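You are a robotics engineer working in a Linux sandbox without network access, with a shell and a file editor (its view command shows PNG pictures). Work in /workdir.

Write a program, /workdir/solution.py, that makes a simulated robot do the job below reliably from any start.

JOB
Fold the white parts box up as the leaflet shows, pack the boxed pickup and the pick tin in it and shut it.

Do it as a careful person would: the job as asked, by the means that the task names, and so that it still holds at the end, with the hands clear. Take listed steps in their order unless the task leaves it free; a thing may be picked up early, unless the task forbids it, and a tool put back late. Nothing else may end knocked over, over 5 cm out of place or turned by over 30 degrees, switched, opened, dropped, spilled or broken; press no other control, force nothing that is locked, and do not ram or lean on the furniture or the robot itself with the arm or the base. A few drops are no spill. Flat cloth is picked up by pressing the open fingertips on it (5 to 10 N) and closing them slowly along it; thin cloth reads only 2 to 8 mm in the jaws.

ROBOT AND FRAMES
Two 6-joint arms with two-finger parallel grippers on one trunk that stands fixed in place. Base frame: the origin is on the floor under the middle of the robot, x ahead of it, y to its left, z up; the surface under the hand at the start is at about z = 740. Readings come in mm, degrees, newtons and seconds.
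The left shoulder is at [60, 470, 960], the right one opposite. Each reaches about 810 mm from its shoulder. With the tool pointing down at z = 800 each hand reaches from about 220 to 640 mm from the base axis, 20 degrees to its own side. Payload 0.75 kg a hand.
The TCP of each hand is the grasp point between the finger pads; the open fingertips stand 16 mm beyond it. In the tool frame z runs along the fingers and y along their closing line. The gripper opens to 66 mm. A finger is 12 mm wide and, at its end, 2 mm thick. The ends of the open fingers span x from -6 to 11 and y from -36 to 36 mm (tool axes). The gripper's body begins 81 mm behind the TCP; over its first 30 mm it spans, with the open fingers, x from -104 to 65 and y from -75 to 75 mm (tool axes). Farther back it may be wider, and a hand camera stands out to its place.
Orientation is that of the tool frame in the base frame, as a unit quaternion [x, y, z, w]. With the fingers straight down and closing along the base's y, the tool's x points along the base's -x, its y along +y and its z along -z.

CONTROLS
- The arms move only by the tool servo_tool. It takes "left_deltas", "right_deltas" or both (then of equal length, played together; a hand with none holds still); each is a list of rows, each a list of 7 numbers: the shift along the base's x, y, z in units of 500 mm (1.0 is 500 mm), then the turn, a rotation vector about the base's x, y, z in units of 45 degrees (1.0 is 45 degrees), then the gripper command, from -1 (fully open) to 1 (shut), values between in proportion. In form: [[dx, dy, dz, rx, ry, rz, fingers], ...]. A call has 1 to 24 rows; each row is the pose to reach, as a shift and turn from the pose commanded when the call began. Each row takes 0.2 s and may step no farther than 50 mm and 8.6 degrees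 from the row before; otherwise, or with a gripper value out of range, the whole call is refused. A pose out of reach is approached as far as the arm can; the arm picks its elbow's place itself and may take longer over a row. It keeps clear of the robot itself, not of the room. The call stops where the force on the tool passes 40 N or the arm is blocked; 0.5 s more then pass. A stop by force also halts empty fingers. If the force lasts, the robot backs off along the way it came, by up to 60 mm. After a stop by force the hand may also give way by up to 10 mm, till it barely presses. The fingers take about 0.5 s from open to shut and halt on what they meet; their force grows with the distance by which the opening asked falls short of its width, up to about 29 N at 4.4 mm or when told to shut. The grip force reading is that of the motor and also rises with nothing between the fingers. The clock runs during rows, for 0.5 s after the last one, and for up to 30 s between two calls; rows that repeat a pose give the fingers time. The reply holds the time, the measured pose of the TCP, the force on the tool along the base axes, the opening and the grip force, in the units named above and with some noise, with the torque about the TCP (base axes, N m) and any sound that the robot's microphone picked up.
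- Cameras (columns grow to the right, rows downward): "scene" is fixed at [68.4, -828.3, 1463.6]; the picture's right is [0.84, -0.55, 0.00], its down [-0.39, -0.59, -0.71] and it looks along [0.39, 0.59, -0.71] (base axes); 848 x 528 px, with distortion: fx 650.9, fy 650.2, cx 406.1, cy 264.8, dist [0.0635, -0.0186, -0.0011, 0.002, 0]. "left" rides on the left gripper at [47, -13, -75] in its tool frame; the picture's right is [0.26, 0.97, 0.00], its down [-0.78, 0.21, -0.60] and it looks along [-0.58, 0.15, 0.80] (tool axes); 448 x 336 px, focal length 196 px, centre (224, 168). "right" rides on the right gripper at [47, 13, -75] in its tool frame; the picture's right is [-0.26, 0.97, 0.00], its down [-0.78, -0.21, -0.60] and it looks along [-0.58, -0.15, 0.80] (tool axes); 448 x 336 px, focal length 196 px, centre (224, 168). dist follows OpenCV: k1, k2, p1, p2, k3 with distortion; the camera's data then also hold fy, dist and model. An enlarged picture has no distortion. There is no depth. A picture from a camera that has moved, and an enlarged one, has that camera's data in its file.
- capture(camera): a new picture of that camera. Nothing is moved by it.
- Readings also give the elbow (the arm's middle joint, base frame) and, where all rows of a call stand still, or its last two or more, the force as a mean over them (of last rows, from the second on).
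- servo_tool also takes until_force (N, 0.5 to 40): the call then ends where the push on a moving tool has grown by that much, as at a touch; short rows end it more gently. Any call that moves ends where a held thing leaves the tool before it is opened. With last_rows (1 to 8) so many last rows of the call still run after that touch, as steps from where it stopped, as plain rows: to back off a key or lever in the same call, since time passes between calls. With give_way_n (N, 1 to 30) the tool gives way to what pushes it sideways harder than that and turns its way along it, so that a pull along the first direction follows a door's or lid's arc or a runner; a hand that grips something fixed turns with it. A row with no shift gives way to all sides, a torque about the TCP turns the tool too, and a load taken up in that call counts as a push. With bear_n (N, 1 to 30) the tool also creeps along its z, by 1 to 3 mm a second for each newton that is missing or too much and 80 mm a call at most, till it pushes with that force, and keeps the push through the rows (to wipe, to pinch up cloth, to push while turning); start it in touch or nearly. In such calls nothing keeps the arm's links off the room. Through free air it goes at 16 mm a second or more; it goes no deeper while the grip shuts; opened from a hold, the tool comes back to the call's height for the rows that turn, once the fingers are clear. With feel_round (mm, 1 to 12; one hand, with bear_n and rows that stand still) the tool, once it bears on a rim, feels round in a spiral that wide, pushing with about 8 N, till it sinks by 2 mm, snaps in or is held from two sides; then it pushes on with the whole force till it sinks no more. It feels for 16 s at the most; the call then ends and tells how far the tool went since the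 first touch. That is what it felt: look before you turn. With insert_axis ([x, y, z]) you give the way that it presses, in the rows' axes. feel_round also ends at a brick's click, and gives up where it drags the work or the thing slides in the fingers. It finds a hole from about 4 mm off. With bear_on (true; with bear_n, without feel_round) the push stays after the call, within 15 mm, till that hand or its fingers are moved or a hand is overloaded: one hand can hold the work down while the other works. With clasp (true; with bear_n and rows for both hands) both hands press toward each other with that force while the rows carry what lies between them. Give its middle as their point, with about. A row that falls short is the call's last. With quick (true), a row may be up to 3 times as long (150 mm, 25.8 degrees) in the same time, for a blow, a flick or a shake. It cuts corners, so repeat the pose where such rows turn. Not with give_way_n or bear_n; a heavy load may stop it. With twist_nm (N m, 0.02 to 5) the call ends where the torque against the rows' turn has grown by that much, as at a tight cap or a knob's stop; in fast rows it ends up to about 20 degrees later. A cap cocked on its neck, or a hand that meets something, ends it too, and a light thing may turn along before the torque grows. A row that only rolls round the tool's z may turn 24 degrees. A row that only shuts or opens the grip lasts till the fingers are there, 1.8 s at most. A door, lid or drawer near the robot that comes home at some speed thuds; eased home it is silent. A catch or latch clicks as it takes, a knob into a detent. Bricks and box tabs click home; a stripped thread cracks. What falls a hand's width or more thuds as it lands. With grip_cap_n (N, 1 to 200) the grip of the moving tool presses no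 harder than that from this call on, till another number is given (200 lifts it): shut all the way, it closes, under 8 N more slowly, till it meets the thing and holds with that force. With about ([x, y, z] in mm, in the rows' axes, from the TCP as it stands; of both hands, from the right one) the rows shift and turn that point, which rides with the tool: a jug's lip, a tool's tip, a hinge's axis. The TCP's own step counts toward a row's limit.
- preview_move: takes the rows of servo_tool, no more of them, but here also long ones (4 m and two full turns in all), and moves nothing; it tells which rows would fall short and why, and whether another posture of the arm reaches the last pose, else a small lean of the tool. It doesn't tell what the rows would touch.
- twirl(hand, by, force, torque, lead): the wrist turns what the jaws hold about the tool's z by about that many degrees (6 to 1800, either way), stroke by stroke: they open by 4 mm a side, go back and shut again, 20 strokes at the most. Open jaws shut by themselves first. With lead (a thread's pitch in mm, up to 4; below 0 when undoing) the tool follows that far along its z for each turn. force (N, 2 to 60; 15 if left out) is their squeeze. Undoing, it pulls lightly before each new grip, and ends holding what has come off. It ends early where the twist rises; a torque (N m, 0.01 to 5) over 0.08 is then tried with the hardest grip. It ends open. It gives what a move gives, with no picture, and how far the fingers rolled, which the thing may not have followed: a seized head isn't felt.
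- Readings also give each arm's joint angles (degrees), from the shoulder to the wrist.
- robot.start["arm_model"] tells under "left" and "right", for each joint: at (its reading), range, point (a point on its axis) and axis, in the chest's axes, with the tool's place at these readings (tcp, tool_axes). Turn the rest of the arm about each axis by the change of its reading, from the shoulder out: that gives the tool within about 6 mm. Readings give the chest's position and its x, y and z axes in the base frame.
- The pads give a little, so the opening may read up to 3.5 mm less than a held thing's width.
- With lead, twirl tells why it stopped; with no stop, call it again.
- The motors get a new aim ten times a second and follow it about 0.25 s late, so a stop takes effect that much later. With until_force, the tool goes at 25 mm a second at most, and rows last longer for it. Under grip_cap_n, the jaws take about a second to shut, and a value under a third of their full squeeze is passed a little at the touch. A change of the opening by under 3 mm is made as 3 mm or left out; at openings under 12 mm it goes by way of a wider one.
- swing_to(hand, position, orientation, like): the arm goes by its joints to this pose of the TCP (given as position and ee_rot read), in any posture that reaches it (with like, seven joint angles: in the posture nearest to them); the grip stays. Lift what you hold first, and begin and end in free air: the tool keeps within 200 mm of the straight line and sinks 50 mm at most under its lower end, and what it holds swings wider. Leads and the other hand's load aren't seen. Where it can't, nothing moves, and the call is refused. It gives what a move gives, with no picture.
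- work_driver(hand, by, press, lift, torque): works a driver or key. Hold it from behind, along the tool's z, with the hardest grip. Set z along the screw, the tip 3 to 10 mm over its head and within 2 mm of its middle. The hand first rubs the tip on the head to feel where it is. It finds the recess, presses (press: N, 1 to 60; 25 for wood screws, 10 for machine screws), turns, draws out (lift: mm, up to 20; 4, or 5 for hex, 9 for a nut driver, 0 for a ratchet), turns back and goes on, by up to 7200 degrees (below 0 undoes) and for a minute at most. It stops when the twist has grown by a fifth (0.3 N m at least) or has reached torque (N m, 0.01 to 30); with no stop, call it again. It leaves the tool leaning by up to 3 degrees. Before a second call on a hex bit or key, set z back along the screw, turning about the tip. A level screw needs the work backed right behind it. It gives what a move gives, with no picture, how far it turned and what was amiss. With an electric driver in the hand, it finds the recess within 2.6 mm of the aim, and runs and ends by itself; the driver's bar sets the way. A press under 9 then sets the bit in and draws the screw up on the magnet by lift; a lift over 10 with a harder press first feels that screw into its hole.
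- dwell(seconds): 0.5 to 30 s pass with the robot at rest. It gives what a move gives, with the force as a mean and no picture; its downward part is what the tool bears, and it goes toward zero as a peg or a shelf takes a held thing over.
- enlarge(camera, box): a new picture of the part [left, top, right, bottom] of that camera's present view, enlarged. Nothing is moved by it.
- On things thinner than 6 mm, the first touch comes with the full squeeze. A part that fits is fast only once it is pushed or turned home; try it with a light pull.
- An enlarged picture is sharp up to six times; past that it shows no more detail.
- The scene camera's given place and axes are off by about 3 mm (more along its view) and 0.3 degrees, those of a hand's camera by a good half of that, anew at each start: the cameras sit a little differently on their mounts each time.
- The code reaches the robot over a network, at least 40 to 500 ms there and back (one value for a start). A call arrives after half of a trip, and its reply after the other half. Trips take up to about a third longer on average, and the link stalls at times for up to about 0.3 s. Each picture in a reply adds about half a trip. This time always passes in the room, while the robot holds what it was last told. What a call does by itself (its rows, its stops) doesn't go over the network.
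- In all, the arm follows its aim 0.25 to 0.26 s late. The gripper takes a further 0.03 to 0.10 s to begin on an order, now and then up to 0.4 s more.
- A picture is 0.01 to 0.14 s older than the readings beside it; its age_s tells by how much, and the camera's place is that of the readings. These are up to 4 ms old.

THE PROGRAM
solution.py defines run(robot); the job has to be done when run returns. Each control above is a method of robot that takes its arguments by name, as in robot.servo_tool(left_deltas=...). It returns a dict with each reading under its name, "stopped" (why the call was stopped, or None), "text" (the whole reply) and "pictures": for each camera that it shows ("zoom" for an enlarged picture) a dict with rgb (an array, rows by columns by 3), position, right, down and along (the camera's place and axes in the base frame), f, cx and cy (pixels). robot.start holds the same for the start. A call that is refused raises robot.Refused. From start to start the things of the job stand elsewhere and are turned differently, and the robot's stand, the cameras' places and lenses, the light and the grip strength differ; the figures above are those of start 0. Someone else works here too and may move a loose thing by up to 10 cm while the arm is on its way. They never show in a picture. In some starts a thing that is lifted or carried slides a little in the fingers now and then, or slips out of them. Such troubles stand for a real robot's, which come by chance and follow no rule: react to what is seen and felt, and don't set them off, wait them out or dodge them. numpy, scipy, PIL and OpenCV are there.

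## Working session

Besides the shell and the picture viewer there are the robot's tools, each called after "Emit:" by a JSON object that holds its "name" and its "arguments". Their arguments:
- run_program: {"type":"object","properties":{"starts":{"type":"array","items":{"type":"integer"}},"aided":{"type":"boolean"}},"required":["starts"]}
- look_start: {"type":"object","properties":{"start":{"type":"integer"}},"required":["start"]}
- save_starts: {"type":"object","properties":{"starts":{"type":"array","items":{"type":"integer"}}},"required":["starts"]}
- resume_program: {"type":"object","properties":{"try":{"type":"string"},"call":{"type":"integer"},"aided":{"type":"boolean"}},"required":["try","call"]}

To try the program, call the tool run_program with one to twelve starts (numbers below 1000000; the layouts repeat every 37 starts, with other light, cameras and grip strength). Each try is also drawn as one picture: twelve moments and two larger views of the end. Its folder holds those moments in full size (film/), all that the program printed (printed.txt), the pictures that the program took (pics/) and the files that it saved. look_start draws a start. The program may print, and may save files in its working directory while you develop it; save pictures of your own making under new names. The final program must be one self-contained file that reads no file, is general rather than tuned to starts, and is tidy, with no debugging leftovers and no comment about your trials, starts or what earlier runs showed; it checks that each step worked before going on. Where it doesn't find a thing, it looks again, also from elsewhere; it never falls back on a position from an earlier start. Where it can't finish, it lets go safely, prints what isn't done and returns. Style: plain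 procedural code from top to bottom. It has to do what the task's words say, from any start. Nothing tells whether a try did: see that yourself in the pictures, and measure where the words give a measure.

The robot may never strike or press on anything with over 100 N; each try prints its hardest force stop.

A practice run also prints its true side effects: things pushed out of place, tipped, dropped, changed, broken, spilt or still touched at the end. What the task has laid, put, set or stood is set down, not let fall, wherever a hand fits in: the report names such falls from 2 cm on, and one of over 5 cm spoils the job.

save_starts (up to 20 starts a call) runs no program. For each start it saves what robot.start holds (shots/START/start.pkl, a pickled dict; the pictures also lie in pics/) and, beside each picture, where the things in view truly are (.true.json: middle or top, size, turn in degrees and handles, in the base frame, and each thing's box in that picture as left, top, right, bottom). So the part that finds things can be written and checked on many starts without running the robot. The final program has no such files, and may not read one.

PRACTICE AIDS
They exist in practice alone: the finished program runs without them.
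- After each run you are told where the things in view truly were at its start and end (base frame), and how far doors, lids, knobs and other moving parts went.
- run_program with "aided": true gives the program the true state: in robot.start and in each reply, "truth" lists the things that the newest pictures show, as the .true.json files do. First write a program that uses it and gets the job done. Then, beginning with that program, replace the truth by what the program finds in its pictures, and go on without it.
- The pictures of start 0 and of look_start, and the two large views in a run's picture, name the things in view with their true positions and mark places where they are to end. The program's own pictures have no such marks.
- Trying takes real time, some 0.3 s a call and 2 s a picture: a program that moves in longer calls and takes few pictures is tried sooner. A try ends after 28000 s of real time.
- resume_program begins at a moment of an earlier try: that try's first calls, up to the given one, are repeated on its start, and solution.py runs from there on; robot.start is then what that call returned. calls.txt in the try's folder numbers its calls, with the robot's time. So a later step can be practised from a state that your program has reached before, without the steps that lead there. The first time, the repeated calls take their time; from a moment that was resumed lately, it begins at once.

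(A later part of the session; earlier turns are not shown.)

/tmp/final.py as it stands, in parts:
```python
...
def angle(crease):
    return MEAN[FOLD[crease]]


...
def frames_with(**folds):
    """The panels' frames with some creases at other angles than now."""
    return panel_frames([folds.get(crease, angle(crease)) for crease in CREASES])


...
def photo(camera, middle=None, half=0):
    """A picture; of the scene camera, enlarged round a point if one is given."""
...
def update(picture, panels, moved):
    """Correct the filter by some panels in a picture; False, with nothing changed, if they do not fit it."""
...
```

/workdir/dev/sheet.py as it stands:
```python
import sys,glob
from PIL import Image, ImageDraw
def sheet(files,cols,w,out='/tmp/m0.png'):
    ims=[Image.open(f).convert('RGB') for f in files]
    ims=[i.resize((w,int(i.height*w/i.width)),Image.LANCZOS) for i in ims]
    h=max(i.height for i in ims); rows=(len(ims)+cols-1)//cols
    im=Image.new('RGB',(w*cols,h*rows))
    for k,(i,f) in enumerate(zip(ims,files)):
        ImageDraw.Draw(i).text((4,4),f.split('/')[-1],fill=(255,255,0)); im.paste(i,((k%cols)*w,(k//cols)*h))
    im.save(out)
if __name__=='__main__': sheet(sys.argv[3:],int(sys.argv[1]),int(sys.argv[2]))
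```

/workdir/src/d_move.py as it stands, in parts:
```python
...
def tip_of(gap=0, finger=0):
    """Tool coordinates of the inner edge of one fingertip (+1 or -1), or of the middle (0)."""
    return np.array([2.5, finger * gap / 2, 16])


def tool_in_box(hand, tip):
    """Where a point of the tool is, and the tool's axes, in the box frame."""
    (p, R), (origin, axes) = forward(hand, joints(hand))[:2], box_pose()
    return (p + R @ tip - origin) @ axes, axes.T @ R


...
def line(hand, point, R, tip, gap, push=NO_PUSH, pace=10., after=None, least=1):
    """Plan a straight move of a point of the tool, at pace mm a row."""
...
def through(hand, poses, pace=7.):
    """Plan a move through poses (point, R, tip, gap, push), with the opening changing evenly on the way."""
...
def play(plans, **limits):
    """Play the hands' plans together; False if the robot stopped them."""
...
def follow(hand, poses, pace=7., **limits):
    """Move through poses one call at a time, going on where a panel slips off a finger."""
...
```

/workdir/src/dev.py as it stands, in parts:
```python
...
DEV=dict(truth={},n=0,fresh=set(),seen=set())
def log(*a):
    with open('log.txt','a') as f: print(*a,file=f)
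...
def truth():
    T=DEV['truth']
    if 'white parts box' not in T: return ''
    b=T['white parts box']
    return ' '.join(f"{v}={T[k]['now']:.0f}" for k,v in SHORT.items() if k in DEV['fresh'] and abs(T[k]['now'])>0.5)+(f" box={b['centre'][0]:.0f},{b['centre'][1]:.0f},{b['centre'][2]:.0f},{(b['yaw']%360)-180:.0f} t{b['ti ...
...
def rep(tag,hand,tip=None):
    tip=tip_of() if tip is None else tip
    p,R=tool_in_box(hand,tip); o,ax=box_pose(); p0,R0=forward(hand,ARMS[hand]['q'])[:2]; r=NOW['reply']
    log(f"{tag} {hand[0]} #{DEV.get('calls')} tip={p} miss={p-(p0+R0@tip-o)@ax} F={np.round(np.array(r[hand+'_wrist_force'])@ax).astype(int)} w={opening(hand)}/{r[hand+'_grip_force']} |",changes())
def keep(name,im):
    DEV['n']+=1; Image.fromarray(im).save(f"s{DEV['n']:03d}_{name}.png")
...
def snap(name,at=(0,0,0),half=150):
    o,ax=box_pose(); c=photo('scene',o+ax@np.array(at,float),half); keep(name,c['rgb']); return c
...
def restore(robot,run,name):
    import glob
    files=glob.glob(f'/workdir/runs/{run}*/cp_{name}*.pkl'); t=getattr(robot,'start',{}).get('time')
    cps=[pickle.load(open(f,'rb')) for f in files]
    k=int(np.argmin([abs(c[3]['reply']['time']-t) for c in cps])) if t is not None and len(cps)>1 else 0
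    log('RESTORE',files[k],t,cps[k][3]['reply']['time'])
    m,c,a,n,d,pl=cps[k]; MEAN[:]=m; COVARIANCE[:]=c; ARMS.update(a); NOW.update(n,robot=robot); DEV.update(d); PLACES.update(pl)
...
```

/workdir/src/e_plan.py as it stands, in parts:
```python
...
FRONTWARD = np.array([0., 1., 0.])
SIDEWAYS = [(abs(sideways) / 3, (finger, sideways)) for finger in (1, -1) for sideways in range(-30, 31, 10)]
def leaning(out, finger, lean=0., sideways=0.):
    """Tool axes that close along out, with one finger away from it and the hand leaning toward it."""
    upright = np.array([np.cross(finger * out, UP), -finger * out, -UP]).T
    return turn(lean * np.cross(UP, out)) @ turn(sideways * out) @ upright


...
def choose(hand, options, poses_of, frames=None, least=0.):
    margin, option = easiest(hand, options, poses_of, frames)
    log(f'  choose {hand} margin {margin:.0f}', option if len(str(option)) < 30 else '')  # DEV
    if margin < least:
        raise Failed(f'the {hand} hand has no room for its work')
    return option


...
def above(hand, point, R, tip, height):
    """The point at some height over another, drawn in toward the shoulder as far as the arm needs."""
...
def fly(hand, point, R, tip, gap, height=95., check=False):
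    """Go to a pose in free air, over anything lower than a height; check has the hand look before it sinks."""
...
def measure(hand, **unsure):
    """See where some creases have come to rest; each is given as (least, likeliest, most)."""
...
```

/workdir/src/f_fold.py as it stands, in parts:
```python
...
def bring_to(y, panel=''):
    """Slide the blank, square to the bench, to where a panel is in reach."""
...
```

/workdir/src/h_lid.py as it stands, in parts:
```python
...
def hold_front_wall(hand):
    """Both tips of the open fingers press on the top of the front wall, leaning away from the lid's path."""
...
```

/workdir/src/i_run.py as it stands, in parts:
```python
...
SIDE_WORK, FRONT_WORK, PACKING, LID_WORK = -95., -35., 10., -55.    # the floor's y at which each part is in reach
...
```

```bash
cd /workdir; cat src/dev.py; cat src/t_exp.py; cat src/t_full.txt; cat dev/mk.sh; cat dev/final.py
```

```text
import pickle, time
from PIL import Image
np.set_printoptions(precision=1,suppress=True,linewidth=220)
DEV=dict(truth={},n=0,fresh=set(),seen=set())
def log(*a):
    with open('log.txt','a') as f: print(*a,file=f)
TRUE={'left side':'far side','right side':'near side','left front ear':'far front ear','right front ear':'near front ear','left back ear':'far back ear','right back ear':'near back ear','front wall':'front','wall top':'top','inner wall':'inner','back wall':'back','lid':'lid','left lid wing':'far wing','right lid wing':'near wing','lid flap':'flap'}
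SHORT=dict(zip(TRUE.values(),'Sf Sn Eff Efn Ebf Ebn F T I B L Wf Wn P'.split()))
def note(r):
    DEV['calls']=DEV.get('calls',0)+1
    if 'truth' in r: DEV['fresh']=set()
    if 'left_position' in r: DEV['seen']=set()
    for t in r.get('truth',[]):
        k=t['name'].replace('white parts box ',''); k=TRUE.get(k,k); DEV['truth'][k]=t; DEV['fresh'].add(k); DEV['seen'].add(k)
    if r.get('stopped'): log('   STOP',r['stopped'][:200])
    if 'left_position' in r:
        for h in HANDS:
            f=np.array(r[h+'_wrist_force'])
            if np.linalg.norm(f)>33: log(f'   force {h} #{DEV["calls"]}',f)
        for l in r['text'].split('\n'):
            if l.strip() and not l.startswith(('left_','right_','time','chest','left joints','right joints','stop','truth')): log('   >>',l[:250])
def truth():
    T=DEV['truth']
    if 'white parts box' not in T: return ''
    b=T['white parts box']
    return ' '.join(f"{v}={T[k]['now']:.0f}" for k,v in SHORT.items() if k in DEV['fresh'] and abs(T[k]['now'])>0.5)+(f" box={b['centre'][0]:.0f},{b['centre'][1]:.0f},{b['centre'][2]:.0f},{(b['yaw']%360)-180:.0f} t{b['tilt']}" if 'white parts box' in DEV['fresh'] else '')
def belief():
    sd=np.sqrt(np.diag(COVARIANCE))
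    return ' '.join(f"{v}={angle(k):.0f}"+(f"~{sd[FOLD[k]]:.0f}" if sd[FOLD[k]]>1.5 else '') for k,v in SHORT.items() if abs(angle(k))>1)+f" box={MEAN[0]:.1f},{MEAN[1]:.1f},{MEAN[2]:.1f}"
def rep(tag,hand,tip=None):
    tip=tip_of() if tip is None else tip
    p,R=tool_in_box(hand,tip); o,ax=box_pose(); p0,R0=forward(hand,ARMS[hand]['q'])[:2]; r=NOW['reply']
    log(f"{tag} {hand[0]} #{DEV.get('calls')} tip={p} miss={p-(p0+R0@tip-o)@ax} F={np.round(np.array(r[hand+'_wrist_force'])@ax).astype(int)} w={opening(hand)}/{r[hand+'_grip_force']} |",changes())
def keep(name,im):
    DEV['n']+=1; Image.fromarray(im).save(f"s{DEV['n']:03d}_{name}.png")
def overlay(c,x,shown,good):
    k=2 if c['rgb'].shape[1]<500 else 1; im=cv2.resize(np.ascontiguousarray(c['rgb']),None,fx=k,fy=k,interpolation=cv2.INTER_CUBIC)
    if len(shown):
        eye,R,fr=view_of(c,x); at=pixels(c,(edge_points(eye,fr)[0][shown]-eye)@R)
        for p,g in zip(at,good): cv2.circle(im,tuple(int(v) for v in np.round((p+.5)*k-.5)),1,(0,255,0) if g else (255,0,0),-1)
    return im
def show_fit(c,x,shown,good,moved):
    DEV.setdefault('fits',[]).append(f"{c['camera'][0]}{good.sum()}/{len(shown)}")
    if DEV.get('offline'): DEV.setdefault('ims',[]).append((c,x.copy(),shown,good))
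def keep_look(pictures,moved,unsure):
    DEV['fits']=[]; DEV['before']=MEAN.copy()
    if DEV.get('offline'): return
    DEV['n']+=1
    pickle.dump(([dict((k,v) for k,v in c.items() if k not in('grey','free','open')) for c in pictures],moved,unsure,MEAN.copy(),COVARIANCE.copy(),NOW['mount'],dict(DEV['truth']),set(DEV['seen']),{h:np.r_[joints(h),opening(h)] for h in HANDS}),open(f"p{DEV['n']:03d}.pkl",'wb'))
def done_look(fits,unsure):
    T=DEV['truth']; errs={k:angle(k)-T[k]['now'] for k in CREASES if k in DEV['seen']}
    out=f"  look{DEV['n']} {'' if fits else 'NOFIT '}{' '.join(DEV['fits'])} "+' '.join(f"{SHORT[k]}={angle(k):.0f}~{doubt(k):.0f}"+(f"({T[k]['now']:.0f})" if k in T else '') for k in CREASES if k in unsure or abs(errs.get(k,0))>4)
    if 'white parts box' in T: out+=f" box={MEAN[:3]} off={MEAN[:3]-true_place()}"
    bad=[k for k in errs if abs(errs[k])>5]
    if bad and fits: out+=' BAD'
    if DEV.get('assist') and not DEV.get('offline'):
        for k in bad: expect(FOLD[k],T[k]['now'],1.5)
    log(out); DEV['seen']=set()
def snap(name,at=(0,0,0),half=150):
    o,ax=box_pose(); c=photo('scene',o+ax@np.array(at,float),half); keep(name,c['rgb']); return c
def from_truth():
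    note(NOW['robot'].start); DEV['calls']=0; b=DEV['truth']['white parts box']; MEAN[:3]=b['centre'][0],b['centre'][1],b['yaw']%360-180
import os
def checkpoint(name):
    pickle.dump((MEAN.copy(),COVARIANCE.copy(),ARMS,{k:v for k,v in NOW.items() if k!='robot'},DEV,PLACES),open(f"cp_{name}_{DEV['calls']}.pkl",'wb')); log(f"CHECKPOINT {name} call {DEV['calls']}")
def restore(robot,run,name):
    import glob
    files=glob.glob(f'/workdir/runs/{run}*/cp_{name}*.pkl'); t=getattr(robot,'start',{}).get('time')
    cps=[pickle.load(open(f,'rb')) for f in files]
    k=int(np.argmin([abs(c[3]['reply']['time']-t) for c in cps])) if t is not None and len(cps)>1 else 0
    log('RESTORE',files[k],t,cps[k][3]['reply']['time'])
    m,c,a,n,d,pl=cps[k]; MEAN[:]=m; COVARIANCE[:]=c; ARMS.update(a); NOW.update(n,robot=robot); DEV.update(d); PLACES.update(pl)
def felt(hand,tip):
    q=joints(hand); qc=inverse(hand,*ARMS[hand]['command'])+MEAN[ERRORS[hand][:6]]; sag,fr=sag_and_friction(hand,q,ARMS[hand]['torque'])
    lead=qc+sag+ARMS[hand]['sag']-q-fr*ARMS[hand]['way']; p,R,ax,pts=forward(hand,q); J=np.cross(ax,p+R@tip-pts)/1000
    w=1/(STIFFNESS*(fr+.08)); return np.linalg.lstsq(J*w[:,None],lead*STIFFNESS*w,rcond=None)[0]@box_pose()[1]
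def true_place():
    b=DEV['truth']['white parts box']; return np.array([b['centre'][0],b['centre'][1],b['yaw']%360-180.])
def probe(hand,poses):
    p0,R0=ARMS[hand]['command']
    r=NOW['robot'].preview_move(**{hand+'_deltas':[[*map(float,(p-p0)/500),*map(float,turn_of(R@R0.T)/45),-1.] for p,R in poses]}); DEV['calls']+=1
    return r['text']
def show_room(c,bare,behind):
    im=from_above(c,c['rgb']); im[bare]=im[bare]*.7+[0,70,0]; im[behind]=im[behind]*.6+[100,0,0]; im[cells([NOW['edge'],0])[0]]=255,255,0
    keep('room',np.uint8(im[::-1,::-1].clip(0,255))); log('  edge',NOW['edge'])
def item_truth(item):
    t=DEV['truth'].get({'pickup':'boxed pickup','tin':'pick tin'}[item]); return None if t is None else np.r_[t['centre'],t['yaw'],t['tilt']]
def show_item(c,item,fits):
    log(f"  see {item} {c['camera'][0]}",[(p[:3],round(float(m),1)) for p,m in fits],'||',item_truth(item))
    if not DEV.get('offline'):
        DEV['n']+=1; pickle.dump((dict((k,v) for k,v in c.items() if k not in('grey','free','open')),MEAN.copy(),item,NOW['mount'],dict(DEV['truth'])),open(f"i{DEV['n']:03d}.pkl",'wb'))
def changes():
    T=DEV['truth']; last=DEV.setdefault('last',{}); out=[]
    for k,v in SHORT.items():
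        if k in T and abs(T[k]['now']-last.get(k,0))>(.7 if k in('front','far side','near side') else 1.5): last[k]=T[k]['now']; out.append(f"{v}={last[k]:.0f}")
    if 'white parts box' in T:
        p=np.r_[true_place(),T['white parts box']['tilt']]
        if np.abs(p-last.get('box',0)).max()>1.5: last['box']=p; out.append('box=%.0f,%.0f,%.0f t%.0f'%tuple(p))
    return ' '.join(out)

def fine(tag,hand='left'):
    T=DEV['truth']
    if 'white parts box' not in T: return
    b=T['white parts box']; r=NOW['reply']; p,R=tool_in_box(hand,tip_of())
    log(tag,f"tip={p} lean={np.degrees(np.arcsin(-R[1,2])):.1f} F={np.round(np.array(r[hand+'_wrist_force'])@box_pose()[1])} w={opening(hand)}/{r[hand+'_grip_force']}",' '.join(f"{SHORT[k]}={T[k]['now']:.1f}" for k in ('front','top','inner') if k in T),b['centre'],b['tilt'])
whole_job=run
def run(robot):
    DEV.update(most=4); note(robot.start); DEV['calls']=0
    whole_job(robot)
whole_job=run
def run(robot):
    DEV.update(most=4); note(robot.start); DEV['calls']=0
    whole_job(robot)
cd /workdir
cat src/[a-s]_*.py src/dev.py ${1:-src/t_exp.py} > solution.py
python3 -c "import ast;ast.parse(open('solution.py').read())"
import glob,re,ast,sys
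text=''
for f in sorted(glob.glob('/workdir/src/[a-i]_*.py')):
    lines=[l for l in open(f).read().split('\n') if not l.rstrip().endswith('# DEV')]
    text+='\n'.join(lines).strip('\n')+'\n\n\n'
text=text.rstrip('\n')+'\n'
ast.parse(text); open(sys.argv[1] if len(sys.argv)>1 else '/workdir/solution.py','w').write(text); print(len(text.split('\n')),'lines')
```

```bash
cd /workdir; sed -n '325,388p' runs/062_start88/log.txt | cut -c1-200
```

```text
  look105 r64/67 Ebn=94~1(80) box=[395.2 -36.4  -0.6] off=[ 1.2 -4.4 -0.6] BAD
bite near wing 23 r #570 tip=[ -63.7 -221.7    4.2] miss=[-1.   0.3  1.2] F=[ 1 -2 21] w=65.9/0.2 | 
  gripped 57.6 expected 61.0
done inset 20 r #572 tip=[ -64.  -221.5    6. ] miss=[0.2 0.5 1.7] F=[-9 -4 27] w=44.3/8.3 | Wn=83
  look106 s243/265 r0/2 s285/311 r35/35 Ebn=94~1(80) Wn=40~1(40) box=[396.5 -34.4  -0.3] off=[ 0.5 -4.4 -0.3] BAD
  choose right margin 6 (-1, 0)
  look107 r252/294 Ebn=94~1(80) box=[396.3 -34.   -0.1] off=[ 0.3 -4.  -0.1] BAD
bite near wing 40 r #581 tip=[ -56.3 -221.4    4.2] miss=[-0.3  0.6  1.2] F=[ 3  3 21] w=65.9/1.3 | Wn=40 box=396,-30,0 t0
   force right #583 [-13.6  -5.5  32. ]
done inset 27 r #583 tip=[ -58.5 -221.8    5.4] miss=[-2.2  0.2  2.1] F=[-14  -6  32] w=9.7/10.7 | Wn=155
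  look108 s218/242 r142/182 s253/277 r184/228 Ebn=94~0(80) Wn=82~0(83) box=[399.  -33.   -0.1] off=[-0.  -4.  -1.1] BAD
  choose right margin 17 (-1, 0)
  look109 r283/336 Ebn=94~1(80) box=[398.9 -32.8  -0. ] off=[-0.1 -3.8 -1. ] BAD
bite near wing 82 r #591 tip=[ -37.8 -221.2    4.4] miss=[-0.3  0.8  1.4] F=[ 0  1 18] w=61.9/0.1 | Wn=83 box=399,-29,1 t0
done inset 45 r #593 tip=[ -37.5 -221.5    5.3] miss=[1.3 0.5 1.5] F=[-10  -4  28] w=8.3/0.0 | Wn=172
  look110 s211/241 r190/231 s257/287 r236/278 Ebn=94~0(80) Wn=91~0(92) box=[404.5 -32.7   0.1] off=[ 0.5 -3.7 -0.9] BAD
  slide [404.5 -32.7   0.1] [392. -35.   0.] {'right': 25}
  look111 r118/121 T=90~1(94) I=90~1(85) Ebn=94~1(80) box=[404.7 -34.    0.1] off=[ 0.7 -5.  -0.9] BAD
  slid r #604 tip=[-12.2 -18.2   6.3] miss=[ 1.2 -1.3  0.8] F=[-1 -1  9] w=0.0/4.9 | Wn=92 box=393,-33,1 t0
  look112 s335/364  box=[393.9 -36.3   0.3] off=[-0.1 -4.3 -0.7]
  choose right margin 25 (1, 0)
  look113 r59/59 Ebn=94~1(80) box=[393.3 -35.4   0.3] off=[-0.7 -3.4 -0.7] BAD
bite flap 0 r #612 tip=[  -1.1 -280.2    4.2] miss=[-1.1 -1.2  1.2] F=[ 3  1 18] w=58.3/1.3 | 
  gripped 50.8 expected 52.7
   roll r #614 tip=[  -1.3 -280.7    4.5] miss=[-1.3 -0.8  1.3] F=[-2 -2 18] w=50.0/8.2 | P=18
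   roll r #615 tip=[  -1.1 -280.4    4.8] miss=[-1.1 -0.5  1.5] F=[-1 -3 20] w=49.3/8.2 | P=26
   roll r #616 tip=[  -0.7 -280.5    4.9] miss=[-0.7 -0.6  1.5] F=[-2 -4 21] w=48.6/8.2 | P=35
   roll r #617 tip=[  -0.5 -280.1    5.7] miss=[-0.5 -0.3  2. ] F=[-5 -6 27] w=46.4/8.2 | P=52
done inset 8 r #617 tip=[  -0.5 -280.1    5.7] miss=[-0.5 -0.3  2. ] F=[-5 -6 27] w=46.4/8.2 | 
  look114 s280/309 r0/9 s334/364 r51/51 P=22~2(22) box=[394.8 -34.4   0.2] off=[ 0.8 -3.4 -0.8]
  choose right margin 25 (1, 0)
  look115 r59/60 Ebn=94~1(80) box=[394.2 -34.    0.2] off=[ 0.2 -3.  -0.8] BAD
bite flap 22 r #626 tip=[  -0.5 -268.5    4.3] miss=[-0.5 -0.5  1.3] F=[ 1  1 19] w=65.9/0.6 | P=22 box=394,-30,1 t0
  gripped 58.3 expected 61.0
done inset 19 r #628 tip=[   0.2 -268.5    5.8] miss=[ 0.2  4.8 -2. ] F=[-1 -2 19] w=34.9/0.3 | Ebf=93 P=99
  look116 s279/309 r17/19 s333/364 r58/62 P=52~1(52) box=[397.7 -29.6   0.3] off=[ 0.7 -4.6 -0.7]
  look117 s190/217 r21/26 s336/364 r95/104 P=52~1(52) Wf=92~0(92) Wn=91~0(91) box=[397.7 -29.7   0.3] off=[ 0.7 -4.7 -0.7]
CHECKPOINT raise_wings_and_flap call 636
STEP pack 0
  see pickup s [(array([405.1, 240.3, 179.3]), 0.7)] || [400. 244. 750.   0.   0.]
  look119 s342/364  box=[397.7 -29.6   0.3] off=[ 0.7 -4.6 -0.7]
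  slide [397.7 -29.6   0.3] [392.  10.   0.] {'right': 25}
  look120 r68/71 T=90~2(94) I=90~1(85) Ebn=94~1(80) box=[398.  -30.5   0.5] off=[ 1.  -5.5 -0.5] BAD
  slid r #644 tip=[-3.8 22.   5.9] miss=[ 2.7 -3.5  1.6] F=[-3 -3 16] w=0.0/22.3 | P=52 box=394,12,1 t0
  look121 s337/365  box=[395.4   7.4   0.4] off=[ 1.4 -3.6 -0.6]
  carry pickup (26.0, 0, array([405.1, 240.3, 359.3, 740. ]), array([359.5,  -0.8,  90.4, 743. ]))
  see pickup l [(array([403.1, 240.7, 179.7]), 0.3)] || [400. 244. 750.   0.   0.]
  see pickup l [(array([403.5, 240.9,  -0.6]), 0.4)] || [400. 244. 750.   0.   0.]
took pickup l #655 tip=[  8.7 233.1  12.1] miss=[-0.9 -0.3 -0.4] F=[-2  1  6] w=44.3/17.9 | 
  look124 NOFIT l40/90 T=90~2(94) I=90~2(85) Ebn=95~1(80) box=[395.4   7.4   0.4] off=[ 1.4 -3.6 -0.6]
  look125 s270/288 T=90~2(94) I=90~2(85) Ebn=95~1(80) box=[395.4   7.4   0.4] off=[ 1.4 -3.6 -0.6] BAD
set l #661 tip=[-35.2  -8.5  15.5] miss=[ 0.8 -0.5  1. ] F=[-1  4  5] w=44.3/18.4 | 
  see pickup l [(array([360.1,  -0.7,  90.3]), 0.3), (array([360.2,  -0.7,  90.3]), 0.3)] || [360.   2. 753.  91.   0.]
  see tin s [(array([322.1, 327.2,   1.6]), 0.4)] || [ 317.  329.  749. -109.    0.]
  look128 s335/365  box=[395.4   7.1   0.4] off=[ 1.4 -3.9 -0.6]
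  carry tin (23.0, 12, array([322.1, 327.2, 320. , 740. ]), array([435.3,  17.4, 180.4, 743. ]))
  see tin l [(array([320.1, 326. ,   1.1]), 0.1)] || [ 317.  329.  749. -109.    0.]
  see tin l [(array([320.3, 326. ,  -0.2]), 0.1)] || [ 317.  329.  749. -109.    0.]
took tin l #678 tip=[-73.7 320.7  12.6] miss=[-0.8  1.4 -0.8] F=[0 1 2] w=48.2/18.7 | 
  look131 l131/156 T=90~2(94) I=90~2(85) Ebn=95~1(80) box=[395.1   7.5   0.4] off=[ 1.1 -3.5 -0.6] BAD
set l #684 tip=[40.9  8.9 15.9] miss=[ 0.9 -1.1  0.6] F=[-2  3  4] w=48.2/18.9 | 
  see tin l [(array([436.6,  17. ,   0.2]), 0.1)] || [435.  21. 752. 112.   0.]
CHECKPOINT pack call 689
STEP shut 0
```

```bash
cd /workdir; cp -r src bak/src_0555; cat > src/t_exp.py <<'EOF'
def raise_lid(hand):
    now = np.array([angle('back'), angle('lid'), angle('flap')])
    goal = np.array([min(74, 137 - now[2]), 10, now[2] - 12])

    def pose(option, part, gap, pull=0., away=0.):
        back, lid, flap = now + part * (goal - now)
        frames = frames_with(back=back, lid=lid, flap=flap)
        axes, shift = frames['flap']
        R = leaning(-FRONTWARD, option[0], 90 - back - lid - flap, option[1])
        return axes @ [0, -303 - away, 0] + shift, R, tip_of(), gap, -pull * frames['lid'][0][:, 1]

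    option = choose(hand, SIDEWAYS, lambda option: [pose(option, part, 30)[:4] for part in (0, .25, .5, .75, 1)])
    fly(hand, *pose(option, 0, 36, 0, 40)[:4], check=True)
    follow(hand, [pose(option, 0, 36)], grip_cap_n=14)
    snap('a',(0,-250,30),150); keep('h',photo(hand)['rgb'])
    follow(hand, [pose(option, 0, 0)], grip_cap_n=14)
    for part in np.r_[1:8, 6:2:-1] / 7:
        play({hand: through(hand, [pose(option, part, 0, 2)], 10)})
        c=snap('a',(0,-120,80),220)
        rep(f'part {part:.2f}',hand); log('     ',truth())
    play({hand: through(hand, [pose(option, 3 / 7, 44)], 10)})
    point, R = tool_in_box(hand, tip_of())
    play({hand: line(hand, above(hand, point - 70 * R[:, 2], R, tip_of(), 0), R, tip_of(), 44, pace=14)})
    measure(hand, back=(-2, 32, 56), lid=(-8, 0, max(28, now[1])), flap=(20, now[2] - 3, now[2] + 8))
def run(robot):
    restore(robot,'062_start88','pack'); DEV.update(most=2,fails=0)
    bring_to(LID_WORK); hold_front_wall('left'); raise_lid('right')
EOF
sh dev/mk.sh
```

```text
(no output)
```

Emit:
{"name": "resume_program", "arguments": {"try": "runs/062_start88", "call": 689, "aided": true}}

```text
start 88: the program ran to its end; ended at 1509 s after 51 calls; force stops 0; side effects: po box roll is still touched; picture: runs/063_start88/film.png
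truly, at the start (base frame, mm): white parts box middle [358.0, -42.0, 741.0], turned -149.0 degrees; boxed pickup middle [363.0, 201.0, 750.0], turned -108.0 degrees; white parts box inside top [359.0, -43.0, 743.0], turned -149.0 degrees; pick tin middle [317.0, 329.0, 749.0], turned -109.0 degrees; white parts box right side middle [262.0, -100.0, 741.0], turned to -0.0 degrees (shut 90.0, open 0.0); white parts box front wall middle [303.0, 50.0, 741.0], turned to -0.0 degrees (shut 90.0, open 0.0); white parts box back wall middle [414.0, -133.0, 741.0], turned to -0.0 degrees (shut 90.0, open 0.0); white parts box left side middle [454.0, 16.0, 741.0], turned to 0.0 degrees (shut 90.0, open 0.0); white parts box wall top middle [288.0, 75.0, 741.0], turned to -0.0 degrees (shut 90.0, open 0.0); white parts box right front ear middle [207.0, -7.0, 741.0], turned to -0.0 degrees (shut 90.0, open 0.0); white parts box right back ear middle [317.0, -191.0, 741.0], turned to 0.0 degrees (shut 90.0, open 0.0); white parts box left front ear middle [398.0, 108.0, 741.0], turned to -0.0 degrees (shut 90.0, open 0.0); white parts box left back ear middle [509.0, -75.0, 741.0], turned to 0.0 degrees (shut 90.0, open 0.0); white parts box inner wall middle [273.0, 99.0, 741.0], turned to -0.0 degrees (shut 90.0, open 0.0); white parts box lid middle [466.0, -221.0, 741.0], turned to 0.0 degrees (shut 90.0, open 0.0); white parts box right lid wing middle [381.0, -276.0, 741.0], turned to 0.0 degrees (shut 90.0, open 0.0)
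truly, at the end (base frame, mm): white parts box middle [395.0, -36.0, 743.0], turned -180.0 degrees; boxed pickup middle [361.0, -43.0, 755.0], turned 90.0 degrees; white parts box inside top [395.0, -38.0, 744.0], turned -180.0 degrees; pick tin middle [436.0, -25.0, 753.0], turned 111.0 degrees; white parts box wall top middle [394.0, 43.0, 792.0], turned to 94.6 degrees (shut 90.0, open 0.0); white parts box front wall middle [394.0, 46.0, 767.0], turned to 89.5 degrees (shut 90.0, open 0.0); white parts box inner wall middle [394.0, 39.0, 767.0], turned to 84.6 degrees (shut 90.0, open 0.0); white parts box lid flap middle [395.0, -296.0, 863.0], turned to 43.4 degrees (shut 90.0, open 0.0); white parts box right side middle [308.0, -36.0, 768.0], turned to 89.8 degrees (shut 90.0, open 0.0); white parts box left side middle [481.0, -36.0, 768.0], turned to 89.8 degrees (shut 90.0, open 0.0); white parts box left back ear middle [453.0, -112.0, 769.0], turned to 92.7 degrees (shut 90.0, open 0.0); white parts box right back ear middle [337.0, -116.0, 769.0], turned to 85.2 degrees (shut 90.0, open 0.0); white parts box right lid wing middle [313.0, -222.0, 816.0], turned to 91.3 degrees (shut 90.0, open 0.0); white parts box lid middle [395.0, -230.0, 798.0], turned to 23.8 degrees (shut 90.0, open 0.0); white parts box left lid wing middle [476.0, -221.0, 816.0], turned to 92.4 degrees (shut 90.0, open 0.0); white parts box back wall middle [395.0, -143.0, 749.0], turned to 10.7 degrees (shut 90.0, open 0.0)
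truly, parts that move: white parts box right side turns from 90 (shut) to 0 (open) degrees: -0 at the start, -0 to 160.4 on the way, 89.8 at the end; white parts box front wall turns from 90 (shut) to 0 (open) degrees: -0 at the start, -0.2 to 90.6 on the way, 89.5 at the end; white parts box back wall turns from 90 (shut) to 0 (open) degrees: -0 at the start, -0.2 to 10.7 on the way, 10.7 at the end; white parts box left side turns from 90 (shut) to 0 (open) degrees: 0 at the start, 0 to 153.3 on the way, 89.8 at the end; white parts box wall top turns from 90 (shut) to 0 (open) degrees: -0 at the start, -0 to 97.9 on the way, 94.6 at the end; white parts box right front ear turns from 90 (shut) to 0 (open) degrees: -0 at the start, -68.9 to 172 on the way, 89.6 at the end; white parts box right back ear turns from 90 (shut) to 0 (open) degrees: 0 at the start, -69.1 to 172 on the way, 85.2 at the end; white parts box left front ear turns from 90 (shut) to 0 (open) degrees: -0 at the start, -42.8 to 172 on the way, 89.6 at the end
```

```bash
cd /workdir; cut -c1-220 runs/063_start88/log.txt; ls runs/063_start88/*.png; python3 dev/sheet.py 4 400 runs/063_start88/s*_a.png runs/063_start88/s*_h.png
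```

```text
RESTORE /workdir/runs/062_start88/cp_pack_689.pkl 1427.3 1427.2
  slide [395.1   7.5   0.4] [392. -55.   0.] {'right': 25}
  look133 r99/154 T=90~2(94) Ebn=95~1(80) box=[395.3   7.    0.4] off=[ 1.3 -4.  -0.6] BAD
  slid r #698 tip=[  -3.2 -213.4    6.5] miss=[1.2 3.7 1.1] F=[2 2 7] w=0.0/0.0 | box=396,-40,1 t0
  look134 s340/364  box=[396.6 -44.4  -0.2] off=[ 0.6 -4.4 -1.2]
  choose left margin 25 
  look135 l267/306 T=90~2(94) I=90~2(85) Ebn=95~1(80) box=[396.8 -44.6  -0.2] off=[ 0.8 -4.6 -1.2] BAD
    . l #707 tip=[-5.9 74.9 53.3] miss=[-5.9 -2.6 -1.2] F=[ 3 -3 14] w=65.9/0.1 | box=395,-38,0 t0
  choose right margin 22 (1, 10)
  look136 r166/192 T=90~2(94) I=90~2(85) box=[395.4 -42.3  -0.4] off=[ 0.4 -4.3 -0.4] BAD
   glide miss 6.3
    . r #711 tip=[   1.6 -298.5   15.1] miss=[ 1.6 -1.5  1.7] F=[-4 -5 15] w=35.3/0.1 | 
    . r #714 tip=[  -0.7 -294.1   12.5] miss=[-0.7  2.8 -0.9] F=[1 1 5] w=2.2/14.8 | 
part 0.14 r #716 tip=[  -1.6 -289.    55.4] miss=[-1.6  1.5 -1.1] F=[ 0  1 -4] w=2.2/14.6 | L=5 P=49
      Sf=90 Sn=91 Eff=90 Efn=90 Ebf=93 F=90 T=94 I=85 L=5 Wf=92 Wn=91 P=49 box=395,-38,743,0 t1
part 0.29 r #718 tip=[  -1.3 -275.1   97.3] miss=[-1.3  0.2 -0.1] F=[ 1  1 -4] w=2.2/14.6 | Sn=90 F=90 L=10 P=47 box=395,-38,0 t2
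      Sf=90 Sn=90 Eff=91 Efn=90 Ebf=93 F=90 T=94 I=85 L=10 Wf=92 Wn=91 P=47 box=395,-38,744,0 t2
part 0.43 r #720 tip=[  -0.6 -253.5  134.1] miss=[-0.6 -1.2 -0.4] F=[ 1  0 -5] w=2.2/15.1 | L=17 P=45
      Sf=90 Sn=90 Eff=91 Efn=90 Ebf=93 F=90 T=94 I=85 L=17 Wf=92 Wn=91 P=45 box=396,-38,745,0 t3
part 0.57 r #722 tip=[  -0.7 -224.7  165.4] miss=[-0.7 -2.5 -0.8] F=[-2 -4 -2] w=2.2/14.9 | L=28 P=41 box=396,-38,0 t4
      Sf=90 Sn=90 Eff=91 Efn=90 Ebf=93 F=90 T=94 I=85 L=28 Wf=92 Wn=91 P=41 box=396,-38,747,0 t4
part 0.71 r #724 tip=[  -0.9 -189.1  189.6] miss=[-0.9 -2.8 -1.6] F=[-1 -5 -1] w=2.2/14.5 | L=39 P=38
      Sf=90 Sn=90 Eff=91 Efn=90 Ebf=93 F=90 T=94 I=85 L=39 Wf=92 Wn=91 P=38 box=395,-38,748,0 t4
part 0.86 r #726 tip=[  -1.8 -147.1  207.5] miss=[-1.8 -1.  -1. ] F=[-2 -5 -2] w=2.2/15.0 | L=49 P=34 box=395,-39,0 t6
      Sf=90 Sn=90 Eff=91 Efn=90 Ebf=93 F=90 T=94 I=85 L=49 Wf=92 Wn=91 P=34 box=395,-39,749,0 t6
part 1.00 r #728 tip=[  -1.  -103.3  216. ] miss=[-1.  -0.1 -1.3] F=[-4 -7 -2] w=2.2/15.0 | L=55 P=30
      Sf=90 Sn=90 Eff=91 Efn=90 Ebf=93 F=90 T=94 I=85 L=55 Wf=92 Wn=91 P=30 box=395,-39,750,0 t6
part 0.86 r #730 tip=[  -2.8 -143.7  210.5] miss=[-2.8  2.3  2. ] F=[5 6 0] w=2.2/15.0 | F=90 L=46 P=32
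      Sf=90 Sn=90 Eff=90 Efn=90 Ebf=93 F=90 T=94 I=85 L=46 Wf=92 Wn=91 P=32 box=395,-39,749,-1 t5
part 0.71 r #732 tip=[  -3.2 -185.   193.2] miss=[-3.2  1.3  1.9] F=[3 4 0] w=2.2/14.9 | L=40 P=36
      Sf=90 Sn=90 Eff=90 Efn=90 Ebf=93 F=90 T=94 I=85 L=40 Wf=92 Wn=91 P=36 box=395,-39,748,0 t5
part 0.57 r #734 tip=[  -2.4 -221.4  167.6] miss=[-2.4  0.8  1.3] F=[ 4  3 -1] w=2.2/14.7 | L=32 P=39 box=395,-38,0 t4
      Sf=90 Sn=90 Eff=90 Efn=90 Ebf=93 F=90 T=94 I=85 L=32 Wf=92 Wn=91 P=39 box=395,-38,747,0 t4
part 0.43 r #736 tip=[  -1.2 -250.4  136. ] miss=[-1.2  1.9  1.4] F=[ 4  3 -2] w=2.2/15.0 | L=23 P=42
      Sf=90 Sn=90 Eff=90 Efn=90 Ebf=93 F=90 T=95 I=85 L=23 Wf=92 Wn=91 P=42 box=395,-37,746,0 t3
  look150 s139/169 r109/113 s287/327 r191/205 T=89~2(95) I=90~1(85) B=15~1(-0) L=20~1(24) P=44~1(43) Ebn=95~1(85) box=[394.8 -39.7  -0.6] off=[-0.2 -3.7 -0.6] BAD
runs/063_start88/film.png
runs/063_start88/s137_a.png
runs/063_start88/s138_h.png
runs/063_start88/s139_a.png
runs/063_start88/s140_a.png
runs/063_start88/s141_a.png
runs/063_start88/s142_a.png
runs/063_start88/s143_a.png
runs/063_start88/s144_a.png
runs/063_start88/s145_a.png
runs/063_start88/s146_a.png
runs/063_start88/s147_a.png
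runs/063_start88/s148_a.png
runs/063_start88/s149_a.png
```

View /tmp/m0.png

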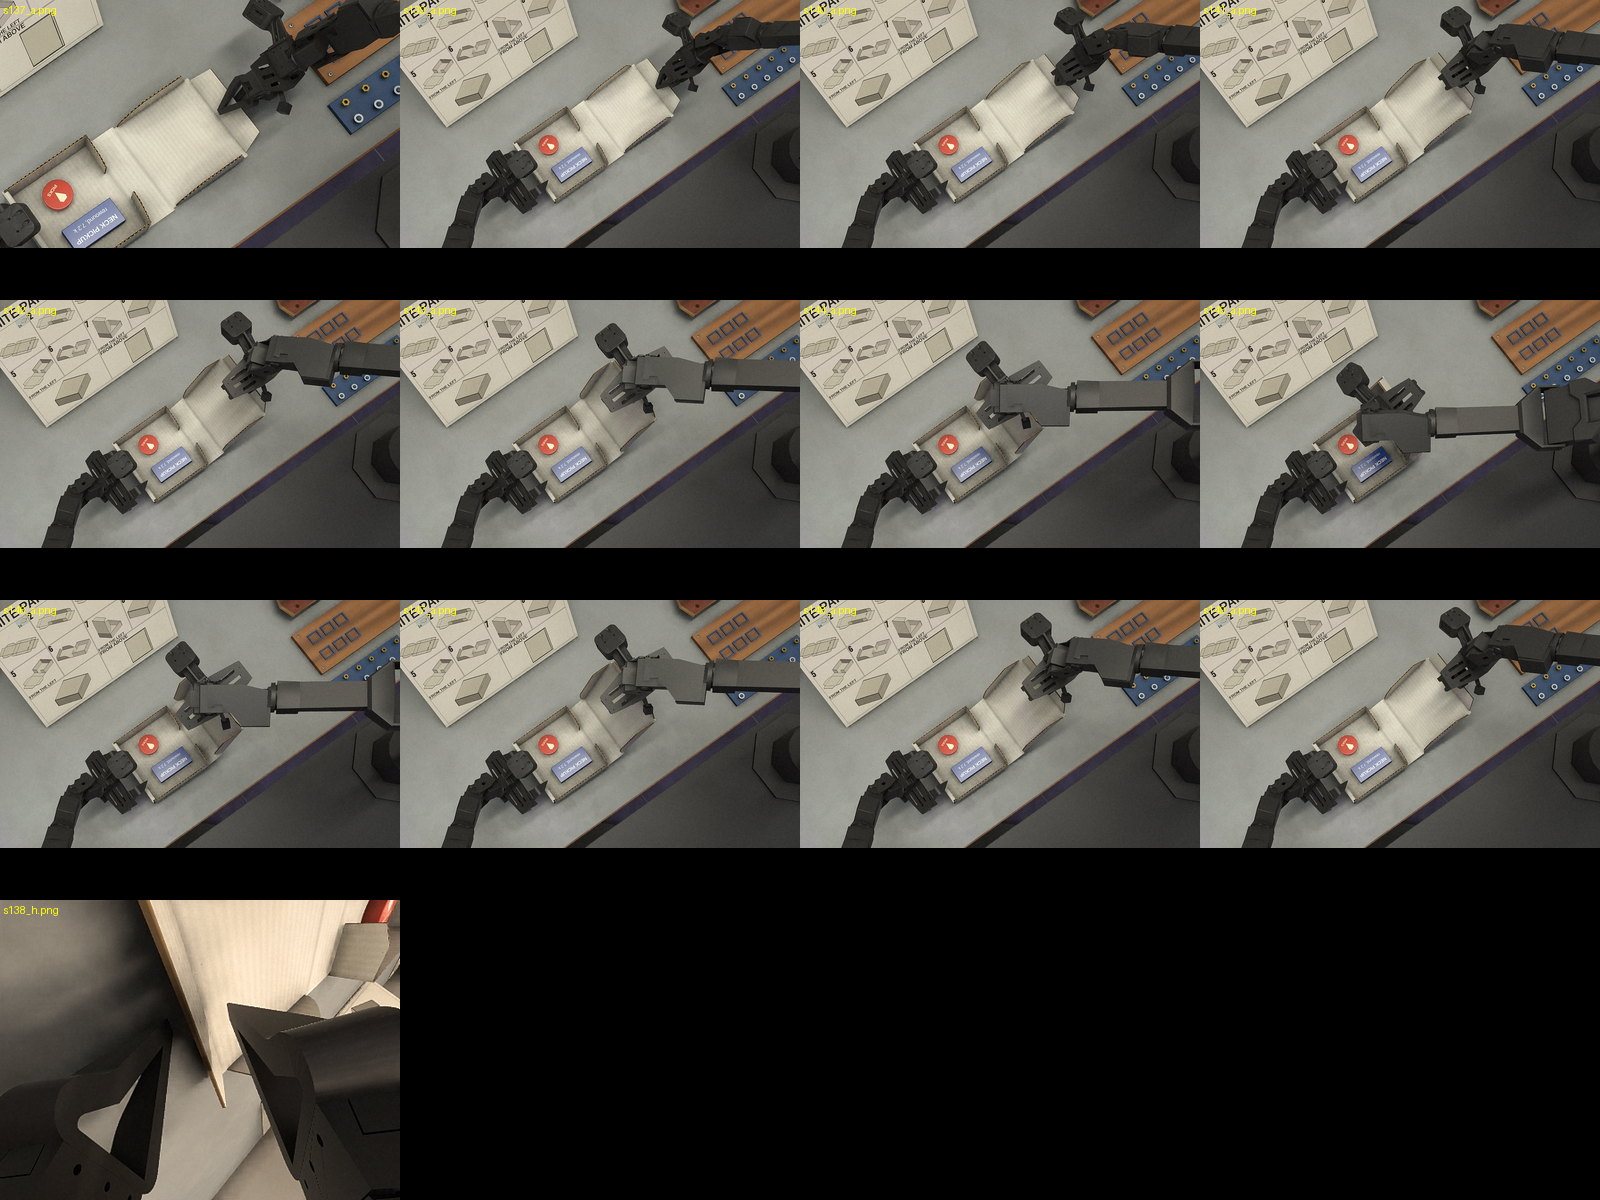

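```bash
cd /workdir; cat src/g_pack.py
```

```text
# ---------------------------------------------------------------- moving the things to pack

def find_item(item):
    for picture in views(('left', 380, 200), ('left', 450, 20), ('left', 330, 330)):
        if see_item(picture, item):
            return
    raise Failed(f'the {item} is nowhere to be seen')


def grasp(place, lean, gap, up=0.):
    """The left hand's pose for an item at a place; the jaws close across the place's direction."""
    point = in_box([place[0], place[1], place[3] + 12.5 + 4 * abs(sin(lean)) + up])
    return point, turn(0, 0, place[2] - MEAN[2]) @ turn(0, lean, 0) @ DOWN, tip_of() - [0, 0, 7], gap


def room_round(item, place, points):
    """The least room, from all but the item itself, at some points (along, across, up) of a place."""
    points = np.array(points, float) @ turn(0, 0, place[2]).T + place[[0, 1, 3]]
    room = np.minimum(NOW['room'][cells(points)], card_distance(in_box(points), panel_frames(MEAN[3:17]))).min()
    for other in set(PLACES) - {item}:
        outline = cv2.convexHull(np.float32(item_corners(other, PLACES[other])[:, :2]))
        room = min(room, *(-cv2.pointPolygonTest(outline, tuple(point[:2]), True) for point in points))
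    return room


def finger_room(item, place):
    return room_round(item, place, [(0, side * across, up) for side in (1, -1) for across, up in ((37, 18), (45, 30))])


def body_room(item, place):
    outline = np.array(ITEMS[item][3])
    points = outline[::3] if item == 'tin' else outline[0] * list(itertools.product(np.linspace(-1, 1, 7), (-1, 0, 1)))
    return room_round(item, place, [(*at, 24) for at in points] + [(0, 0, 24)])


def carry_height():
    """How high an item is lifted: no higher than the walls need."""
    return 76. if angle('far side') > 5 else 34.


def ways_to_take(item):
    x, y, spin, level = PLACES[item]
    return [np.array([x, y, yaw, level]) for yaw in (range(0, 360, 20) if item == 'tin' else (spin, spin + 180))]


def plan_carry(item, goals):
    """The lean of the hand, its direction at the item and the place, of some (cost, place), that go best together."""
    takes = [(max(0, 16 - finger_room(item, take)) + abs((take[2] + 230) % 360 - 180) / 90, take) for take in ways_to_take(item)]
    goals = [(cost, place + [0, 0, half, 0]) for cost, place in goals for half in (0, 180)]
    plans = []
    for lean in (0, 12, -12, 24, -24, 36, -36):
        def poses(place):
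            return [grasp(place, lean, FULL, up) for up in ((0, carry_height()) if place[3] > BENCH else (0,))]

        (first, take), (second, goal) = easiest('left', takes, poses), easiest('left', goals, poses)
        if min(first, second) > 0:
            plans.append((min(first, second, 14) - abs(lean) / 4 + min(finger_room(item, take), 12), lean, take, goal))
    if not plans:
        raise Failed(f'the {item} is out of reach')
    log(f'  carry {item}', max(plans, key=lambda plan: plan[0]))  # DEV
    return max(plans, key=lambda plan: plan[0])[1:]


def spot_item(item, place, lean):
    """Look at an item from over a place, and from beside that if it glares or a finger hides it."""
    for offset, up in (((0, 0), 70), ((-30, 25), 90), ((-45, -20), 120)):
        point, R, tip, gap = grasp(place + [*offset, 0, 0], lean, FULL, up)
        fly('left', above('left', point, R, tip, 0), R, tip, gap)
        if see_item(photo('left'), item):
            return
    find_item(item)


def holding(item):
    return ARMS['left']['gap'] == 0 and abs(opening('left') - ITEMS[item][2]) < 5


def stays_at(item, take):
    """Whether an item was last seen at about a place, which is then made exact."""
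    shift, spin = PLACES[item] - take, (PLACES[item][2] - take[2] + 90) % 180 - 90
    shift[2] = spin if item == 'pickup' else 0
    take += shift
    return np.linalg.norm(shift) < 16


def pick_up(item, take, lean):
    """Close the jaws on an item, with a last look from close by; False if it is gone from its place."""
    spot_item(item, take, lean)
    if not stays_at(item, take):
        return False
    gap = ITEMS[item][2] + 10 if finger_room(item, take) < 3 or take[3] > BENCH else FULL
    fly('left', *grasp(take, lean, gap, 30), height=60)
    if see_item(photo('left'), item) and not stays_at(item, take):
        return False
    glide('left', line('left', *grasp(take, lean, gap), pace=7, after=line('left', *grasp(take, lean, gap, 24))))
    play({'left': line('left', *grasp(take, lean, 0), least=7)}, grip_cap_n=20)
    rep(f'took {item}', 'left', grasp(take, lean, 0)[2])  # DEV
    if holding(item):
        glide('left', line('left', *grasp(take, lean, 0, 20), pace=7))
    return holding(item)


def move_over(goal, lean):
    """Lift what the hand holds and carry it, level, to over a place."""
    point, R, tip, _ = grasp(goal, lean, 0, carry_height())
    start, axes = tool_in_box('left', tip)
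    plan = line('left', above('left', start, axes, tip, point[2]), axes, tip, 0, pace=15)
    change = solve('left', above('left', point, R, tip, 0), R, tip) - plan[-1][0]
    spin = np.degrees(np.arctan2(axes[:, 1] @ np.cross(R[:, 1], UP), axes[:, 1] @ R[:, 1]))
    spin += 360 * round((change[0] - change[5] - spin) / 360)
    for left in np.linspace(1, 0, 9)[1:]:
        via, turned = point + left * (start - point) * [1, 1, 0], turn(0, 0, -left * spin) @ R
        plan = line('left', above('left', via, turned, tip, 0), turned, tip, 0, pace=22, after=plan)
    glide('left', plan)


def set_down(item, goal, lean):
    """Lower an item at a place till it bears; False if it is lost on the way or comes down on something."""
    point, R, tip, _ = grasp(goal, lean, 0)
    move_over(goal, lean)
    if goal[3] > BENCH:
        watch('left')
    glide('left', line('left', point + 14 * UP, R, tip, 0, pace=12))
    plan = line('left', point - UP, R, tip, 0, pace=4)
    done = holding(item) and play({'left': line('left', point - UP, R, tip, 0, -2 * UP, after=plan)})
    rep('set', 'left', tip)  # DEV
    if holding(item) and tool_in_box('left', tip)[0][2] > point[2] + 6.5:
        log('  comes down on something')  # DEV
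        if goal[3] == BENCH:
            NOW['room'] = np.minimum(NOW['room'], np.linalg.norm(PLAN[..., :2] - goal[:2], axis=2) - 20)
        return False
    return done


def carry(item, places):
    """Take an item from above and set it down at one of some places; False if it moves or slips away."""
    lean, take, goal = plan_carry(item, places(item))
    try:
        done = pick_up(item, take, lean) and set_down(item, goal, lean)
    except Failed as trouble:
        print(f'carrying the {item}: {trouble}')
        log('  carry:', trouble)  # DEV
        done = False
    if holding(item) and not done:
        set_down(item, take, lean)
    point, R = tool_in_box('left', tip_of())
    play({'left': line('left', point, R, tip_of(), max(opening('left'), ITEMS[item][2] + 9), least=4)})
    play({'left': rise('left', 90)})
    if done:
        spot_item(item, goal, lean)
    else:
        find_item(item)
        find_blank()
    return done


def packed(item):
    corners = in_box(item_corners(item, PLACES[item]))
    return (np.abs(corners[:, 0]) < 76).all() and (np.abs(corners[:, 1] + 8) < 72).all() and angle('front') > 80


def in_the_way(item, place, margin=0.):
    x, y = item_corners(item, place).T[:2] - [[work_x()], [margin]]
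    return ((y < 110) & (x < 170 + margin) | (y < 182) & (np.abs(x) < 125 + margin)).any()


def free_places(item):
    """The roomiest places, with a cost, on the bench to the left of the work."""
    places = []
    for x, y, yaw in itertools.product(range(270, 610, 12), range(140, 400, 7), (0, 90)):
        place = np.array([x, y, yaw, BENCH], float)
        if x > NOW['edge'] + 55 and NOW['room'][cells(place)] > 10 and not in_the_way(item, place, 5):
            reach = max(0, np.linalg.norm(place[:2] - SHOULDER['left'][:2]) - 540)
            room = 2 * min(body_room(item, place), 12) + min(finger_room(item, place), 12)
            places.append((abs(y - 235) / 15 + abs(x - PLACES[item][0]) / 60 + reach / 4 - room, place))
    return sorted(places, key=lambda pair: pair[0])[:30]


def clear_way():
    """Stand the things to pack aside, if they lie where the blank is to be folded."""
    for item in ITEMS:
        find_item(item)
    for _ in range(12):
        blocking = [item for item in ('tin', 'pickup') if in_the_way(item, PLACES[item])]
        if not blocking:
            return
        carry(blocking[0], free_places)
    raise Failed('the things to pack stay in the way')


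def places_inside(item):
    """The roomiest places, with a cost, on the box's floor; the pickup goes along one side."""
    origin, axes = box_pose()
    spots = itertools.product((-36, 36), (-8,), (90,))
    if item == 'tin':
        spots = itertools.product((-40, 0, 40), (-42, -25, -8, 10, 26), (0, 90))
    places = [np.r_[(origin + axes @ [u, v, 0])[:2], MEAN[2] + yaw, BENCH + 2 * HALF_CARD] for u, v, yaw in spots]
    return sorted(((-min(body_room(item, place), 16) - min(finger_room(item, place), 16), place) for place in places),
                  key=lambda pair: pair[0])[:6]


def pack():
    """Set both things in the box. One that is far off is first brought nearer; one that fell in is set down anew."""
    for item in ITEMS:
        find_item(item)
        for _ in range(8):
            if not packed(item):
                find_blank()
                bring_to(PACKING)
                far = np.linalg.norm(PLACES[item][:2] - SHOULDER['left'][:2]) > 620 and PLACES[item][3] == BENCH
                laid = carry(item, free_places if far else places_inside)
                if not laid and packed(item) and max(finger_room(item, take) for take in ways_to_take(item)) > 2:
                    carry(item, places_inside)
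        if not packed(item):
            raise Failed(f'the {item} is not in the box')
```

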